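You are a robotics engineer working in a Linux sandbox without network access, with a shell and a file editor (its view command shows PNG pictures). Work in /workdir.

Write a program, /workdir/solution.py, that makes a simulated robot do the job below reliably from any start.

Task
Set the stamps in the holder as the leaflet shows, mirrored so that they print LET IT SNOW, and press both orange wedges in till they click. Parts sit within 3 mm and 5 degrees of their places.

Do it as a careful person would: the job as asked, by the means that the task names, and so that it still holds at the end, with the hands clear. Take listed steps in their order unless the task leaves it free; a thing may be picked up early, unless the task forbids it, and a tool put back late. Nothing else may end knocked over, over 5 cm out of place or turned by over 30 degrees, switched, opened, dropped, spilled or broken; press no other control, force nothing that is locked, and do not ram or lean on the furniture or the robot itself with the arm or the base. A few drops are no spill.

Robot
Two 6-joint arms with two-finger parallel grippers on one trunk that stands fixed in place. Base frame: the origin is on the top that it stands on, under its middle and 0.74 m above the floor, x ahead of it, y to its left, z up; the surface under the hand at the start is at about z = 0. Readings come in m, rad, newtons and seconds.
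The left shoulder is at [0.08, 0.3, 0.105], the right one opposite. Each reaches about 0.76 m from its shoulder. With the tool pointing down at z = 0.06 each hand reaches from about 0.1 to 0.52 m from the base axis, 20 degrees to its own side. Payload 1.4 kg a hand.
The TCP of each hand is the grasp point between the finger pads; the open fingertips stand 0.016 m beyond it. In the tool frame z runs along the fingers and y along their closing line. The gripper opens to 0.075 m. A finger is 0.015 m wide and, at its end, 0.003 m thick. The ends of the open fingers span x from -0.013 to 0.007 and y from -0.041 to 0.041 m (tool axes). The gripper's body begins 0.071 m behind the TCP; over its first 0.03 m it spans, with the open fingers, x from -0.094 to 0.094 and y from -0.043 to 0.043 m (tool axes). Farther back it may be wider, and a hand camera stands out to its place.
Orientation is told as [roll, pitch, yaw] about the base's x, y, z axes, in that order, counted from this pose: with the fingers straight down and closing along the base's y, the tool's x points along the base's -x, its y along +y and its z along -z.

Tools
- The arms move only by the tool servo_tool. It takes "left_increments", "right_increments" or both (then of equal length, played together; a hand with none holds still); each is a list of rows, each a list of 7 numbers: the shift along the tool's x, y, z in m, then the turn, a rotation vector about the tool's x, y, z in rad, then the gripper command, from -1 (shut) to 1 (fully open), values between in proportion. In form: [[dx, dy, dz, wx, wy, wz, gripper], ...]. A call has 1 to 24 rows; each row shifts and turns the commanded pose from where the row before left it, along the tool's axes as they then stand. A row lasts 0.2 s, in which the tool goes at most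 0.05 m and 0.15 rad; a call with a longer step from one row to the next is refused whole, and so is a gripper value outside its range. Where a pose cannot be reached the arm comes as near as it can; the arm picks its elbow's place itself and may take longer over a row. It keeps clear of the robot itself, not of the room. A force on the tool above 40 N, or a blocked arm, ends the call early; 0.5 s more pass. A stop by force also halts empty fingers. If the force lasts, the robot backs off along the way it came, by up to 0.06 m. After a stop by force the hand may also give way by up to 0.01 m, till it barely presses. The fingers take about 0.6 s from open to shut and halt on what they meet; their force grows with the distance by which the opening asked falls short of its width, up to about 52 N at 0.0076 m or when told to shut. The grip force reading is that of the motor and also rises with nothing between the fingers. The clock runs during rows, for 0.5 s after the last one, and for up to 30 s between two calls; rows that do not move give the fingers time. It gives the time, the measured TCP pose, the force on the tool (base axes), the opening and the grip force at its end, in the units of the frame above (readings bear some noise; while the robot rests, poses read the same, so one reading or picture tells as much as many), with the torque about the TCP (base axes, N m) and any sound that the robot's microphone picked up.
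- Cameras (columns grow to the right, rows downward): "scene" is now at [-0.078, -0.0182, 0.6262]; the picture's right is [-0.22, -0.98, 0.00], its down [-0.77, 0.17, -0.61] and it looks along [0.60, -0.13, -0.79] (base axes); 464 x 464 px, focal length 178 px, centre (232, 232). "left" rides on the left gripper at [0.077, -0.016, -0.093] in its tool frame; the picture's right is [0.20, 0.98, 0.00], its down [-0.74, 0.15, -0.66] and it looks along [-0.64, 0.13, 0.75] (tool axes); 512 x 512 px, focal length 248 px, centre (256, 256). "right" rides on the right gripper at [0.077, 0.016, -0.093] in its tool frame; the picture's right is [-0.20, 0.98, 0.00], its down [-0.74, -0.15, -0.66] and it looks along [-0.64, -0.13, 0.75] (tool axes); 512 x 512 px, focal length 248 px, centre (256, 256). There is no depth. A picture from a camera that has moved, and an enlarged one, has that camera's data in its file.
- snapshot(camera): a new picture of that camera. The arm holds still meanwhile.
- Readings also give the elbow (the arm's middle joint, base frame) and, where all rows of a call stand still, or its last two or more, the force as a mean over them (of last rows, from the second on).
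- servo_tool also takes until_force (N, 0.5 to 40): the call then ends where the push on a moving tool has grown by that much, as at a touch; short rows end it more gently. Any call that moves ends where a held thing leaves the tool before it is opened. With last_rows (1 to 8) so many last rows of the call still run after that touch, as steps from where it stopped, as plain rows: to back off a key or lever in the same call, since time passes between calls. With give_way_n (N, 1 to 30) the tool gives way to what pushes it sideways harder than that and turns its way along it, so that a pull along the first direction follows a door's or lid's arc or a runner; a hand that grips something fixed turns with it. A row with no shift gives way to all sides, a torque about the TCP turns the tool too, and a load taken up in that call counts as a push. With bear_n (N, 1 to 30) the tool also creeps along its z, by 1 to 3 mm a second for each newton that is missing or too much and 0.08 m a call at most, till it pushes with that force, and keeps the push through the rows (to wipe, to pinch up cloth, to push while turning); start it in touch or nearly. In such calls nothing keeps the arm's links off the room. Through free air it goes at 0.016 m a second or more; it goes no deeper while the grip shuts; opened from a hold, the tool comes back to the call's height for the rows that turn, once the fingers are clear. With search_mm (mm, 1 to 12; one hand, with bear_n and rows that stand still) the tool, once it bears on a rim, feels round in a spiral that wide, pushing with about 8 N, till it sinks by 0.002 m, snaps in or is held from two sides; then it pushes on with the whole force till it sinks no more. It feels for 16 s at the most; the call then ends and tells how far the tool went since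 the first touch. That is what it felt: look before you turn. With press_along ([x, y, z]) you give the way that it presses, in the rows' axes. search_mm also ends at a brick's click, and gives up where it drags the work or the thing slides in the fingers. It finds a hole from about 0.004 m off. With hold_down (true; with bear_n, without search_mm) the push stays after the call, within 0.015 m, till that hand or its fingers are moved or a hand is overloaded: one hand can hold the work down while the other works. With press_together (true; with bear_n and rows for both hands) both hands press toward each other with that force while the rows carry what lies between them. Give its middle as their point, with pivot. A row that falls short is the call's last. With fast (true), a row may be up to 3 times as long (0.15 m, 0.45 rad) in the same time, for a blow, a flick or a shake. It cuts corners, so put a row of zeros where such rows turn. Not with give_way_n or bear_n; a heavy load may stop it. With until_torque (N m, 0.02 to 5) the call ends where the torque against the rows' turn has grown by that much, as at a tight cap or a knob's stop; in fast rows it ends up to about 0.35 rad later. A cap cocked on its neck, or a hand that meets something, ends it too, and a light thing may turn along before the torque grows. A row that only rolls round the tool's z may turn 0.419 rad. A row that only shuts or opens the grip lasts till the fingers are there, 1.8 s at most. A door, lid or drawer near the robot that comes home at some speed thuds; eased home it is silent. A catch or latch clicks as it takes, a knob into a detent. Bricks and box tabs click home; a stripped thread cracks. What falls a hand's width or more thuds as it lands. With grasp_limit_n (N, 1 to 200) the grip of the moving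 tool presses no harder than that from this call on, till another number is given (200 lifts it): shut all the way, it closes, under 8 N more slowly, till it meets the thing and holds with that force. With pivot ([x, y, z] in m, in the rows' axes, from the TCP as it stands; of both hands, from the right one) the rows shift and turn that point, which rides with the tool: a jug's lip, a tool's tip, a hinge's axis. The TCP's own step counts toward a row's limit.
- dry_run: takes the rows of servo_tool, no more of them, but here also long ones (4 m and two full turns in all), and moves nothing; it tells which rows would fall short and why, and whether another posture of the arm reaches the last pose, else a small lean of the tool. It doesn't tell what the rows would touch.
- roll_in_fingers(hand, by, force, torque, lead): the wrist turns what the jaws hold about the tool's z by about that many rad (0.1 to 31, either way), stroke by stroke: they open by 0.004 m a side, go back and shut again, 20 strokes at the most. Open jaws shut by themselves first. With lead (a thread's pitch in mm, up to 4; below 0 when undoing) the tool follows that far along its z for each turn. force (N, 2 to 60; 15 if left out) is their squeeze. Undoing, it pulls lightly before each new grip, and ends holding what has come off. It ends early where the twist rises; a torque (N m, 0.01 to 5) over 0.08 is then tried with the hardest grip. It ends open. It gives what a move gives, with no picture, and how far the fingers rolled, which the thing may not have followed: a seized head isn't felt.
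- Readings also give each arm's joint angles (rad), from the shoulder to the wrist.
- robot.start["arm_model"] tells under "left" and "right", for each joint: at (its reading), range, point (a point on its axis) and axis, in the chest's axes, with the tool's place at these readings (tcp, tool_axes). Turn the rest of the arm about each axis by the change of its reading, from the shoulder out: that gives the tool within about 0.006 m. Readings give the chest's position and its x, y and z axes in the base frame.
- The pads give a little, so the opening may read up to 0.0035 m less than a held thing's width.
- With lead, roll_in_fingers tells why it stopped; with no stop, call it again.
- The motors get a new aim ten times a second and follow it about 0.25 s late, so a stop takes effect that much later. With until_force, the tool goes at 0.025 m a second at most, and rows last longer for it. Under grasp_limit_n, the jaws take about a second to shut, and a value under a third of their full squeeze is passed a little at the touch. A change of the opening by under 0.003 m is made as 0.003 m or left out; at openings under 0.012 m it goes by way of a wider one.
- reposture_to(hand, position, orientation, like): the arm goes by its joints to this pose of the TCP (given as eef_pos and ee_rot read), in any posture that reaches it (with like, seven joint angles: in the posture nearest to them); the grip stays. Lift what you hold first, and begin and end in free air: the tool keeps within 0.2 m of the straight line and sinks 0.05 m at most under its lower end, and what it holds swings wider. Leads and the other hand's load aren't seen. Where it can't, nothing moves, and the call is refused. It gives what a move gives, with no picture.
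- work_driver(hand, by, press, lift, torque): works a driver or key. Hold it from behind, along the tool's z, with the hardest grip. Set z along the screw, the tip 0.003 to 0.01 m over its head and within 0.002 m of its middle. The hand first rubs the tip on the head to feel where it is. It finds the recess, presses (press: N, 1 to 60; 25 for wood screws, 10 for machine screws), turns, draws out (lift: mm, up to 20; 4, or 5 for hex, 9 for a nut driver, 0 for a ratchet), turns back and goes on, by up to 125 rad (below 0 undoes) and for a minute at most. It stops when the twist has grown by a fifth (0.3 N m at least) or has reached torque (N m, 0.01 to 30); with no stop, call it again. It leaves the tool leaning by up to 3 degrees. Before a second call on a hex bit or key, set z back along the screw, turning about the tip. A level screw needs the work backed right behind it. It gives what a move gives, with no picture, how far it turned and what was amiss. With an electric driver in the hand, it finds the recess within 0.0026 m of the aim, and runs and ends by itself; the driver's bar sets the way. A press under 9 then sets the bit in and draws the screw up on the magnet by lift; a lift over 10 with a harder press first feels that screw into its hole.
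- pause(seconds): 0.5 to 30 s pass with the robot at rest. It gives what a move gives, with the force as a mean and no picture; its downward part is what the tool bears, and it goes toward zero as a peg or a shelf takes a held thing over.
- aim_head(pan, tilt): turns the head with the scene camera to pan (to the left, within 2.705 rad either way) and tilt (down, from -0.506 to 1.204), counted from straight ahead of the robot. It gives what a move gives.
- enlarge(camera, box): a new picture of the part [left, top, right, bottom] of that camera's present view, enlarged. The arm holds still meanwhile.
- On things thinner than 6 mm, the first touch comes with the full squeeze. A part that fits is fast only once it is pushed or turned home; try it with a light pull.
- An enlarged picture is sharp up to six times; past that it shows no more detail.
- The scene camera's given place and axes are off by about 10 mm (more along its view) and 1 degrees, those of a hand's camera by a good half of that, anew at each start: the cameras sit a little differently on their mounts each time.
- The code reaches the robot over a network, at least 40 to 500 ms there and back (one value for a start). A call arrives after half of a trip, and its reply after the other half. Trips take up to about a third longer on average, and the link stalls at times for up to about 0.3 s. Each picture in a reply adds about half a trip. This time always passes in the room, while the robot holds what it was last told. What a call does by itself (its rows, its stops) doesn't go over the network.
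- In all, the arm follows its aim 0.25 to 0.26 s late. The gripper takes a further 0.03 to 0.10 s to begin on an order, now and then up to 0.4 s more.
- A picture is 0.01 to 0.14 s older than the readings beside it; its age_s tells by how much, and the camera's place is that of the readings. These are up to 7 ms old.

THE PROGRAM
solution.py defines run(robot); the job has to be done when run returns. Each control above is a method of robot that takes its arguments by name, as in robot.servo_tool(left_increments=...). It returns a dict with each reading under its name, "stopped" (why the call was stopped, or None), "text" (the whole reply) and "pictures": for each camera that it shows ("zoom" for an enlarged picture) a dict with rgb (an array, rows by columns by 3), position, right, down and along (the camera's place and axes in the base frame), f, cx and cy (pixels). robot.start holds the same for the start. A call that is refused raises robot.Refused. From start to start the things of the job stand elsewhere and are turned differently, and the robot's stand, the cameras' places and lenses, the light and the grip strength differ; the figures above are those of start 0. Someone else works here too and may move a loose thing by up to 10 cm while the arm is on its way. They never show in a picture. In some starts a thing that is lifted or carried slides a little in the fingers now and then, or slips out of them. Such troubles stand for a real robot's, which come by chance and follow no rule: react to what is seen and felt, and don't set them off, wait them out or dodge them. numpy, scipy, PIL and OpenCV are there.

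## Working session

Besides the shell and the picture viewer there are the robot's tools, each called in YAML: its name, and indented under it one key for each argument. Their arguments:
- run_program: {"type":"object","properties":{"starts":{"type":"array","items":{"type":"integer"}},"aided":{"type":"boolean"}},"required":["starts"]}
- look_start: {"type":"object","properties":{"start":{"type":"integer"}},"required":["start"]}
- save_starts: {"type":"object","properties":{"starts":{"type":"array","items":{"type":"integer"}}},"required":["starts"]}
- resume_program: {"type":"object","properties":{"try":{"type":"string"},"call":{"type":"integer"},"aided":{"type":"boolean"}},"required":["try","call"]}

Start 0 reads:
t: 0.0
left_eef_pos: [0.398, 0.2975, 0.1317]
left_ee_rot: [-0.004, -0.002, 0.004]
left_wrist_force: [-1.4, -0.4, -0.6]
left_moment: [0.02, 0.0, 0.0]
left_gripper_width: 0.075
left_finger_force: 0.0
left_joint angles: [0.003, 0.435, 0.0, 1.267, 1.438, 1.567, 0.007]
left_elbow: [0.191, 0.2991, 0.345]
right_eef_pos: [0.3981, -0.2973, 0.1309]
right_ee_rot: [0.005, -0.001, -0.005]
right_wrist_force: [-0.8, 0.3, 0.3]
right_moment: [-0.01, 0.02, 0.01]
right_gripper_width: 0.075
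right_finger_force: 0.0
right_joint angles: [0.003, 0.433, 0.0, 1.271, 1.435, 1.566, 0.009]
right_elbow: [0.191, -0.299, 0.3449]
chest position: [0.0, -0.0, 0.105]
chest axes: [[1.0, 0.0, 0.0], [0.0, 1.0, 0.0], [0.0, 0.0, 1.0]]
head pan, tilt: [-0.218, 0.913]
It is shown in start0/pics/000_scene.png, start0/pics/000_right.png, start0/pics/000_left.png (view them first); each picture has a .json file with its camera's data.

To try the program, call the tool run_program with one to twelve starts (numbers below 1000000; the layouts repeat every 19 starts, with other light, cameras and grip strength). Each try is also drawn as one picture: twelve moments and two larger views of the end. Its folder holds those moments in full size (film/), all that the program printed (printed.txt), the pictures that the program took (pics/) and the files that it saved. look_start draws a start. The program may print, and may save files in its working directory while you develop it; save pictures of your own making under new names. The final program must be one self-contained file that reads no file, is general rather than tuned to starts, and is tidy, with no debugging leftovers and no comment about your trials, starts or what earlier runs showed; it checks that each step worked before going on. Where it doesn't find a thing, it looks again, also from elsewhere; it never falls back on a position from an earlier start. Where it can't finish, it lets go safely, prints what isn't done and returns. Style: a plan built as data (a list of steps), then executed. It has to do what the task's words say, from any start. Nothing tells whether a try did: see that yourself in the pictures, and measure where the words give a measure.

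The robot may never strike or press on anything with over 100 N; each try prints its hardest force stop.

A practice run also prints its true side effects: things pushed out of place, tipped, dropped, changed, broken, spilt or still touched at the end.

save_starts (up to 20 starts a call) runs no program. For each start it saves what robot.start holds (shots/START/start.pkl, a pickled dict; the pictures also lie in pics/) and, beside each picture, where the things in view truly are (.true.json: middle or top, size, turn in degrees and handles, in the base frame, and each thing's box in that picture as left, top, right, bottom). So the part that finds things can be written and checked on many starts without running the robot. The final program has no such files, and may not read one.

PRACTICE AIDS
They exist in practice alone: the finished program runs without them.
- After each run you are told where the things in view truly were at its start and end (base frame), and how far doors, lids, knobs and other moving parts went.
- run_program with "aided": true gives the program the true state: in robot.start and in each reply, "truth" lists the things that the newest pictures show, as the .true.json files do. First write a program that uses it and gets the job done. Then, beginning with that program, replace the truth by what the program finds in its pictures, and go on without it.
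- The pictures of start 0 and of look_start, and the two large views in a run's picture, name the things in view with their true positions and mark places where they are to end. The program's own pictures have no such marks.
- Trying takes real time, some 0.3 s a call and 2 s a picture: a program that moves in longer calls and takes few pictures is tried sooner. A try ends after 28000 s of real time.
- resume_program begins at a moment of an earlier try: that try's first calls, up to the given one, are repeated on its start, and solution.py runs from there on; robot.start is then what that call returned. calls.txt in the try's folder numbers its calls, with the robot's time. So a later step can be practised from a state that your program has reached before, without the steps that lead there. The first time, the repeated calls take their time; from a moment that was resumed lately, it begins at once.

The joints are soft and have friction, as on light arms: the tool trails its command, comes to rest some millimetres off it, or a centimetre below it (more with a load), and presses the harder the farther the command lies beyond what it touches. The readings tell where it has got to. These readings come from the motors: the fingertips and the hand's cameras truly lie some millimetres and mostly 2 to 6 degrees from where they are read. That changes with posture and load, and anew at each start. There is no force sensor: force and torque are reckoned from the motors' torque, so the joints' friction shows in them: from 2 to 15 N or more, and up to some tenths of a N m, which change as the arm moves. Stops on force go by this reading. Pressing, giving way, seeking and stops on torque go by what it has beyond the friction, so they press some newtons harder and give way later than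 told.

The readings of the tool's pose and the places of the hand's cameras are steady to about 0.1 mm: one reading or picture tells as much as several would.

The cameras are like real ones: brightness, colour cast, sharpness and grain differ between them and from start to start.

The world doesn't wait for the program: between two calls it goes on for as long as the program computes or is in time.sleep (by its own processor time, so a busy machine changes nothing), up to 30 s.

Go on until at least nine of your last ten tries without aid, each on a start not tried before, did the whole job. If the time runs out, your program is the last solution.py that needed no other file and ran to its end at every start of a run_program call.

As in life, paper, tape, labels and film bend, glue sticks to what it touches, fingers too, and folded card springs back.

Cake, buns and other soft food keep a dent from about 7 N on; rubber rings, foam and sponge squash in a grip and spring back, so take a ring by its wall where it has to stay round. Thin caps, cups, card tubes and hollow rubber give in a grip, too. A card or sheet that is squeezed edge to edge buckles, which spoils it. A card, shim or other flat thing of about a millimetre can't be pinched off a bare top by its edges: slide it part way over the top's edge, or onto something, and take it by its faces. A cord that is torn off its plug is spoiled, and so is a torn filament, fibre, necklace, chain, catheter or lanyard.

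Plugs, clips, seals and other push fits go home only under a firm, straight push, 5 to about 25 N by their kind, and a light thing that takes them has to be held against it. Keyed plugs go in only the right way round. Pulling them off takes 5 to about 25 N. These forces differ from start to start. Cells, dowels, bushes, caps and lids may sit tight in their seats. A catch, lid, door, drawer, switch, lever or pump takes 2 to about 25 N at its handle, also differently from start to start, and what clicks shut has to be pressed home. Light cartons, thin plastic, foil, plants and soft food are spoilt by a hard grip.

```bash
cd /workdir; ls -laR . | head -50; cat start0/pics/*.json; nproc; free -g; python3 -V
```

```text
.:
total 16
drwxr-xr-x  4 agent agent 4096 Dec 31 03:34 .
drwxr-xr-x 22 root  root  4096 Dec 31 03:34 ..
drwxr-xr-x  2 agent agent 4096 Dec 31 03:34 pics
drwxr-xr-x  3 agent agent 4096 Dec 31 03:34 start0

./pics:
total 8
drwxr-xr-x 2 agent agent 4096 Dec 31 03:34 .
drwxr-xr-x 4 agent agent 4096 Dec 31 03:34 ..

./start0:
total 12
drwxr-xr-x 3 agent agent 4096 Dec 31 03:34 .
drwxr-xr-x 4 agent agent 4096 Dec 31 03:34 ..
drwxr-xr-x 2 agent agent 4096 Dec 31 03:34 pics

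./start0/pics:
total 988
drwxr-xr-x 2 agent agent   4096 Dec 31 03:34 .
drwxr-xr-x 3 agent agent   4096 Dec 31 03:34 ..
-rw-r--r-- 1 agent agent    198 Jan  1  1970 000_left.json
-rw-r--r-- 1 agent agent 347891 Jan  1  1970 000_left.png
-rw-r--r-- 1 agent agent    199 Jan  1  1970 000_right.json
-rw-r--r-- 1 agent agent 307437 Jan  1  1970 000_right.png
-rw-r--r-- 1 agent agent    200 Jan  1  1970 000_scene.json
-rw-r--r-- 1 agent agent 328961 Jan  1  1970 000_scene.png
{"position": [0.3204, 0.281, 0.2246], "right": [-0.2063, 0.9785, -0.0026], "down": [0.7364, 0.1571, 0.6582], "along": [0.6444, 0.1338, -0.7529], "f": 248.4, "cx": 256.0, "cy": 256.0, "age_s": 0.042}{"position": [0.3208, -0.281, 0.2243], "right": [0.2075, 0.9783, 0.0068], "down": [0.7363, -0.1606, 0.6574], "along": [0.6442, -0.1315, -0.7535], "f": 248.4, "cx": 256.0, "cy": 256.0, "age_s": 0.016}{"position": [-0.078, -0.0182, 0.6262], "right": [-0.2167, -0.9762, 0.0], "down": [-0.7725, 0.1714, -0.6114], "along": [0.5969, -0.1325, -0.7913], "f": 178.1, "cx": 232.0, "cy": 232.0, "age_s": 0.038}2
               total        used        free      shared  buff/cache   available
Mem:               3           0           3           0           0           3
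Swap:              0           0           0
Python 3.13.15
```

View /workdir/start0/pics/000_scene.png

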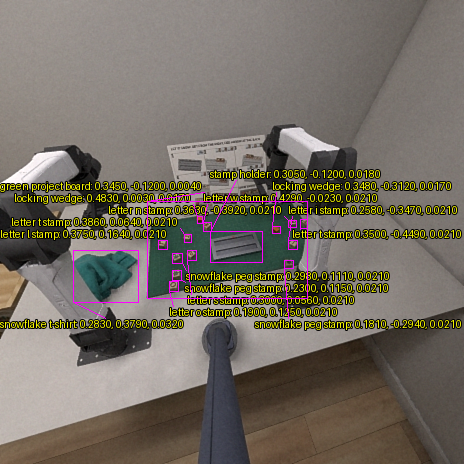

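View /workdir/start0/pics/000_right.png

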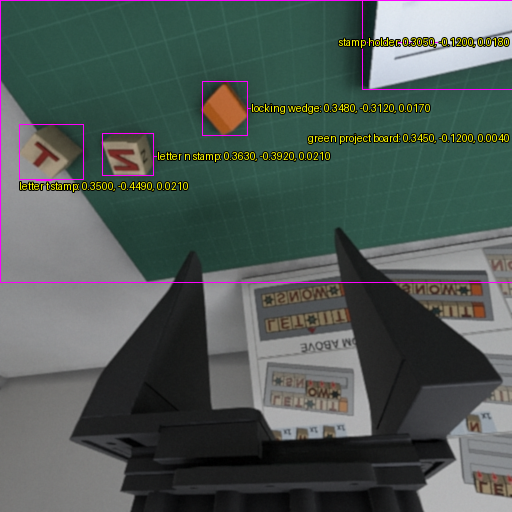

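View /workdir/start0/pics/000_left.png

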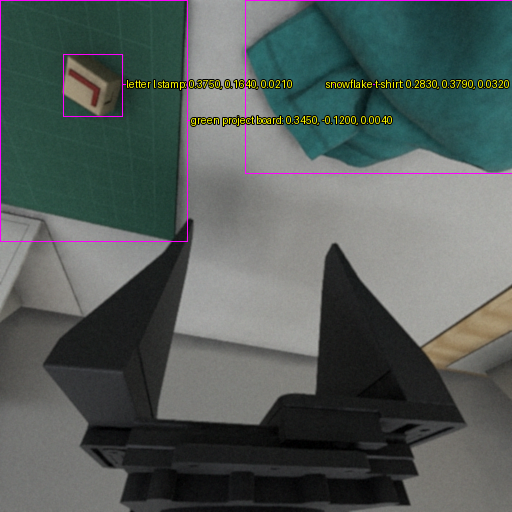

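save_starts:
  starts: [0,1,2,3,4,5,6,7,8,9,10,11,12,13,14,15,16,17,18]

```text
shots/0: start.pkl, pics/000_scene.true.json, pics/000_right.true.json, pics/000_left.true.json
shots/1: start.pkl, pics/000_scene.true.json, pics/000_right.true.json, pics/000_left.true.json
shots/2: start.pkl, pics/000_scene.true.json, pics/000_right.true.json, pics/000_left.true.json
shots/3: start.pkl, pics/000_scene.true.json, pics/000_right.true.json, pics/000_left.true.json
shots/4: start.pkl, pics/000_scene.true.json, pics/000_right.true.json, pics/000_left.true.json
shots/5: start.pkl, pics/000_scene.true.json, pics/000_right.true.json, pics/000_left.true.json
shots/6: start.pkl, pics/000_scene.true.json, pics/000_right.true.json, pics/000_left.true.json
shots/7: start.pkl, pics/000_scene.true.json, pics/000_right.true.json, pics/000_left.true.json
shots/8: start.pkl, pics/000_scene.true.json, pics/000_right.true.json, pics/000_left.true.json
shots/9: start.pkl, pics/000_scene.true.json, pics/000_right.true.json, pics/000_left.true.json
shots/10: start.pkl, pics/000_scene.true.json, pics/000_right.true.json, pics/000_left.true.json
shots/11: start.pkl, pics/000_scene.true.json, pics/000_right.true.json, pics/000_left.true.json
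shots/12: start.pkl, pics/000_scene.true.json, pics/000_right.true.json, pics/000_left.true.json
shots/13: start.pkl, pics/000_scene.true.json, pics/000_right.true.json, pics/000_left.true.json
shots/14: start.pkl, pics/000_scene.true.json, pics/000_right.true.json, pics/000_left.true.json
shots/15: start.pkl, pics/000_scene.true.json, pics/000_right.true.json, pics/000_left.true.json
shots/16: start.pkl, pics/000_scene.true.json, pics/000_right.true.json, pics/000_left.true.json
shots/17: start.pkl, pics/000_scene.true.json, pics/000_right.true.json, pics/000_left.true.json
shots/18: start.pkl, pics/000_scene.true.json, pics/000_right.true.json, pics/000_left.true.json
```

look_start:
  start: 1

```text
t: 0.0
left_eef_pos: [0.3988, 0.2972, 0.1251]
left_ee_rot: [-0.004, -0.005, 0.005]
left_wrist_force: [-0.2, -0.3, 0.2]
left_moment: [-0.03, 0.02, -0.02]
left_gripper_width: 0.075
left_finger_force: 0.1
left_joint angles: [0.005, 0.431, 0.0, 1.297, 1.408, 1.567, 0.009]
left_elbow: [0.1899, 0.2991, 0.345]
right_eef_pos: [0.3991, -0.2972, 0.1309]
right_ee_rot: [0.005, -0.007, -0.003]
right_wrist_force: [0.3, 0.5, 0.9]
right_moment: [0.01, 0.0, 0.01]
right_gripper_width: 0.075
right_finger_force: 0.0
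right_joint angles: [0.005, 0.435, 0.0, 1.271, 1.431, 1.566, 0.009]
right_elbow: [0.191, -0.299, 0.3452]
chest position: [0.0001, -0.0, 0.105]
chest axes: [[1.0, 0.0, 0.0], [0.0, 1.0, 0.0], [0.0, 0.0, 1.0]]
head pan, tilt: [-0.459, 0.983]
pictures: runs/002_start1/pics/000_scene.png, runs/002_start1/pics/000_right.png, runs/002_start1/pics/000_left.png
```

```bash
cd /workdir; ls -R shots/0 runs; cat shots/0/pics/000_scene.true.json; echo; python3 -c "
import pickle
s=pickle.load(open('shots/0/start.pkl','rb'))
for k,v in s.items():
    if k=='pictures':
        for c,p in v.items(): print(c,{a:(b if a!='rgb' else b.shape) for a,b in p.items()})
    else: print(k,repr(v))
"; pip list 2>/dev/null
```

```text
runs:
002_start1

runs/002_start1:
pics

runs/002_start1/pics:
000_left.json
000_left.png
000_right.json
000_right.png
000_scene.json
000_scene.png

shots/0:
pics
start.pkl

shots/0/pics:
000_left.json
000_left.png
000_left.true.json
000_right.json
000_right.png
000_right.true.json
000_scene.json
000_scene.png
000_scene.true.json
{"time_s": 0.0, "things": [{"name": "letter l stamp", "centre": [0.375, 0.164, 0.021], "size": [0.024, 0.024, 0.026], "yaw": 159.0, "tilt": 0, "foot_top_z": [0.008, 0.035], "box": [158, 240, 167, 249]}, {"name": "letter t stamp", "centre": [0.35, -0.449, 0.021], "size": [0.024, 0.024, 0.026], "yaw": 24.0, "tilt": 0, "foot_top_z": [0.008, 0.035], "box": [300, 219, 307, 228]}, {"name": "snowflake peg stamp", "centre": [0.298, 0.111, 0.021], "size": [0.024, 0.024, 0.026], "yaw": 18.0, "tilt": 0, "foot_top_z": [0.008, 0.035], "box": [172, 253, 182, 263]}, {"name": "letter i stamp", "centre": [0.258, -0.347, 0.021], "size": [0.024, 0.024, 0.026], "yaw": 37.0, "tilt": 0, "foot_top_z": [0.008, 0.035], "box": [288, 240, 297, 249]}, {"name": "letter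 t stamp", "centre": [0.386, 0.064, 0.021], "size": [0.024, 0.024, 0.026], "yaw": 164.0, "tilt": 0, "foot_top_z": [0.008, 0.035], "box": [184, 234, 191, 242]}, {"name": "snowflake peg stamp", "centre": [0.23, 0.115, 0.021], "size": [0.024, 0.024, 0.026], "yaw": 92.0, "tilt": 0, "foot_top_z": [0.008, 0.035], "box": [172, 270, 181, 280]}, {"name": "letter s stamp", "centre": [0.3, 0.056, 0.021], "size": [0.024, 0.024, 0.026], "yaw": 125.0, "tilt": 0, "foot_top_z": [0.008, 0.035], "box": [187, 250, 196, 260]}, {"name": "letter n stamp", "centre": [0.363, -0.392, 0.021], "size": [0.024, 0.024, 0.026], "yaw": 168.0, "tilt": 0, "foot_top_z": [0.008, 0.035], "box": [288, 220, 296, 227]}, {"name": "letter o stamp", "centre": [0.19, 0.125, 0.021], "size": [0.024, 0.024, 0.026], "yaw": 176.0, "tilt": 0, "foot_top_z": [0.008, 0.035], "box": [169, 281, 178, 291]}, {"name": "letter w stamp", "centre": [0.429, -0.023, 0.021], "size": [0.024, 0.024, 0.026], "yaw": -51.0, "tilt": 0, "foot_top_z": [0.008, 0.035], "box": [203, 222, 211, 231]}, {"name": "snowflake peg stamp", "centre": [0.181, -0.294, 0.021], "size": [0.024, 0.024, 0.026], "yaw": 167.0, "tilt": 0, "foot_top_z": [0.008, 0.035], "box": [284, 260, 293, 268]}, {"name": "locking wedge", "centre": [0.483, 0.003, 0.017], "size": [0.018, 0.024, 0.023], "yaw": -97.0, "tilt": 90, "foot_top_z": [0.008, 0.026], "box": [197, 216, 202, 223]}, {"name": "locking wedge", "centre": [0.348, -0.312, 0.017], "size": [0.018, 0.024, 0.023], "yaw": -62.0, "tilt": 90, "foot_top_z": [0.008, 0.026], "box": [272, 226, 280, 233]}, {"name": "snowflake t-shirt", "centre": [0.283, 0.379, 0.032], "corners": [[0.182, 0.43, 0.004], [0.33, 0.262, 0.008], [0.382, 0.345, 0.002], [0.212, 0.479, 0.004]], "top_z": 0.111, "own_corners": [[0.204, 0.375, 0.001], [0.276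, 0.383, 0.001], [0.332, 0.281, 0.001], [0.228, 0.456, 0.001]], "lies_open": 0.2, "neck": [0.367, 0.356, 0.005], "box": [73, 250, 138, 302]}, {"name": "green project board", "centre": [0.345, -0.12, 0.004], "size": [0.68, 0.34, 0.008], "yaw": -90.0, "tilt": 0, "foot_top_z": [0.0, 0.008], "box": [147, 201, 307, 298]}, {"name": "stamp holder", "centre": [0.305, -0.12, 0.018], "size": [0.19, 0.096, 0.019], "yaw": -90.0, "tilt": 0, "foot_top_z": [0.008, 0.027], "box": [210, 231, 262, 262]}]}
stopped None
text 't: 0.0\nleft_eef_pos: [0.398, 0.2975, 0.1317]\nleft_ee_rot: [-0.004, -0.002, 0.004]\nleft_wrist_force: [-1.4, -0.4, -0.6]\nleft_moment: [0.02, 0.0, 0.0]\nleft_gripper_width: 0.075\nleft_finger_force: 0.0\nleft_joint angles: [0.003, 0.435, 0.0, 1.267, 1.438, 1.567, 0.007]\nleft_elbow: [0.191, 0.2991, 0.345]\nright_eef_pos: [0.3981, -0.2973, 0.1309]\nright_ee_rot: [0.005, -0.001, -0.005]\nright_wrist_force: [-0.8, 0.3, 0.3]\nright_moment: [-0.01, 0.02, 0.01]\nright_gripper_width: 0.075\nright_finger_force: 0.0\nright_joint angles: [0.003, 0.433, 0.0, 1.271, 1.435, 1.566, 0.009]\nright_elbow: [0.191, -0.299, 0.3449]\nchest position: [0.0, -0.0, 0.105]\nchest axes: [[1.0, 0.0, 0.0], [0.0, 1.0, 0.0], [0.0, 0.0, 1.0]]\nhead pan, tilt: [-0.218, 0.913]'
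t 0.0
left_eef_pos [0.398, 0.2975, 0.1317]
left_ee_rot [-0.004, -0.002, 0.004]
left_wrist_force [-1.4, -0.4, -0.6]
left_moment [0.02, 0.0, 0.0]
left_gripper_width 0.075
left_finger_force 0.0
left_joint angles [0.003, 0.435, 0.0, 1.267, 1.438, 1.567, 0.007]
left_elbow [0.191, 0.2991, 0.345]
right_eef_pos [0.3981, -0.2973, 0.1309]
right_ee_rot [0.005, -0.001, -0.005]
right_wrist_force [-0.8, 0.3, 0.3]
right_moment [-0.01, 0.02, 0.01]
right_gripper_width 0.075
right_finger_force 0.0
right_joint angles [0.003, 0.433, 0.0, 1.271, 1.435, 1.566, 0.009]
right_elbow [0.191, -0.299, 0.3449]
chest position [0.0, -0.0, 0.105]
chest axes [[1.0, 0.0, 0.0], [0.0, 1.0, 0.0], [0.0, 0.0, 1.0]]
head pan, tilt [-0.218, 0.913]
scene {'position': array([-0.078 , -0.0182,  0.6262]), 'right': array([-0.2167, -0.9762,  0.    ]), 'down': array([-0.7725,  0.1714, -0.6114]), 'along': array([ 0.5969, -0.1325, -0.7913]), 'f': 178.1, 'cx': 232.0, 'cy': 232.0, 'age_s': 0.038, 'rgb': (464, 464, 3)}
right {'position': array([ 0.3208, -0.281 ,  0.2243]), 'right': array([0.2075, 0.9783, 0.0068]), 'down': array([ 0.7363, -0.1606,  0.6574]), 'along': array([ 0.6442, -0.1315, -0.7535]), 'f': 248.4, 'cx': 256.0, 'cy': 256.0, 'age_s': 0.016, 'rgb': (512, 512, 3)}
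left {'position': array([0.3204, 0.281 , 0.2246]), 'right': array([-0.2063,  0.9785, -0.0026]), 'down': array([0.7364, 0.1571, 0.6582]), 'along': array([ 0.6444,  0.1338, -0.7529]), 'f': 248.4, 'cx': 256.0, 'cy': 256.0, 'age_s': 0.042, 'rgb': (512, 512, 3)}
arm_model {'left': {'at': [0.00419, 0.43441, 0.0, 1.26676, 1.43902, 1.56661, 0.0075], 'range': [[-2.58309, 3.01942], [-1.53589, 2.05949], [0.0, 0.0], [0.03491, 3.05433], [-1.53589, 1.53589], [0.03491, 3.10669], [-2.05949, 2.05949]], 'point': [[0.06, 0.3, -0.0409], [0.08, 0.2999, 0.0], [0.08, 0.2999, 0.0], [0.1911, 0.2994, 0.2395], [0.4418, 0.2984, 0.2672], [0.4814, 0.2982, 0.1932], [0.442, 0.2982, 0.1579]], 'axis': [[0.0, 0.0, -1.0], [0.0042, 1.0, 0.0], [0.0, 0.0, 0.0], [0.0042, 1.0, 0.0], [0.0042, 1.0, 0.0], [1.0, -0.0042, 0.0015], [-0.0015, 0.0041, 1.0]], 'slides': [False, False, False, False, False, False, False], 'tcp': [0.3982, 0.2975, 0.0268], 'tool_axes': [[-1.0, -0.0033, -0.0015], [-0.0033, 1.0, -0.0041], [0.0015, -0.0041, -1.0]]}, 'right': {'at': [0.00436, 0.43371, 0.0, 1.2713, 1.43536, 1.56608, 0.00942], 'range': [[-2.58309, 3.01942], [-1.53589, 2.05949], [0.0, 0.0], [0.03491, 3.05433], [-1.53589, 1.53589], [0.03491, 3.10669], [-2.05949, 2.05949]], 'point': [[0.06, -0.3, -0.0409], [0.08, -0.2999, 0.0], [0.08, -0.2999, 0.0], [0.1909, -0.2994, 0.2396], [0.4417, -0.2983, 0.2663], [0.4813, -0.2982, 0.1923], [0.4419, -0.2982, 0.157]], 'axis': [[0.0, 0.0, 1.0], [-0.0043, 1.0, 0.0], [0.0, 0.0, 0.0], [-0.0043, 1.0, 0.0], [-0.0043, 1.0, 0.0], [-1.0, -0.0043, -0.0012], [0.0012, 0.0047, -1.0]], 'slides': [False, False, False, False, False, False, False], 'tcp': [0.398, -0.2973, 0.0259], 'tool_axes': [[-1.0, 0.005, -0.0012], [0.005, 1.0, 0.0047], [0.0012, 0.0047, -1.0]]}}
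```

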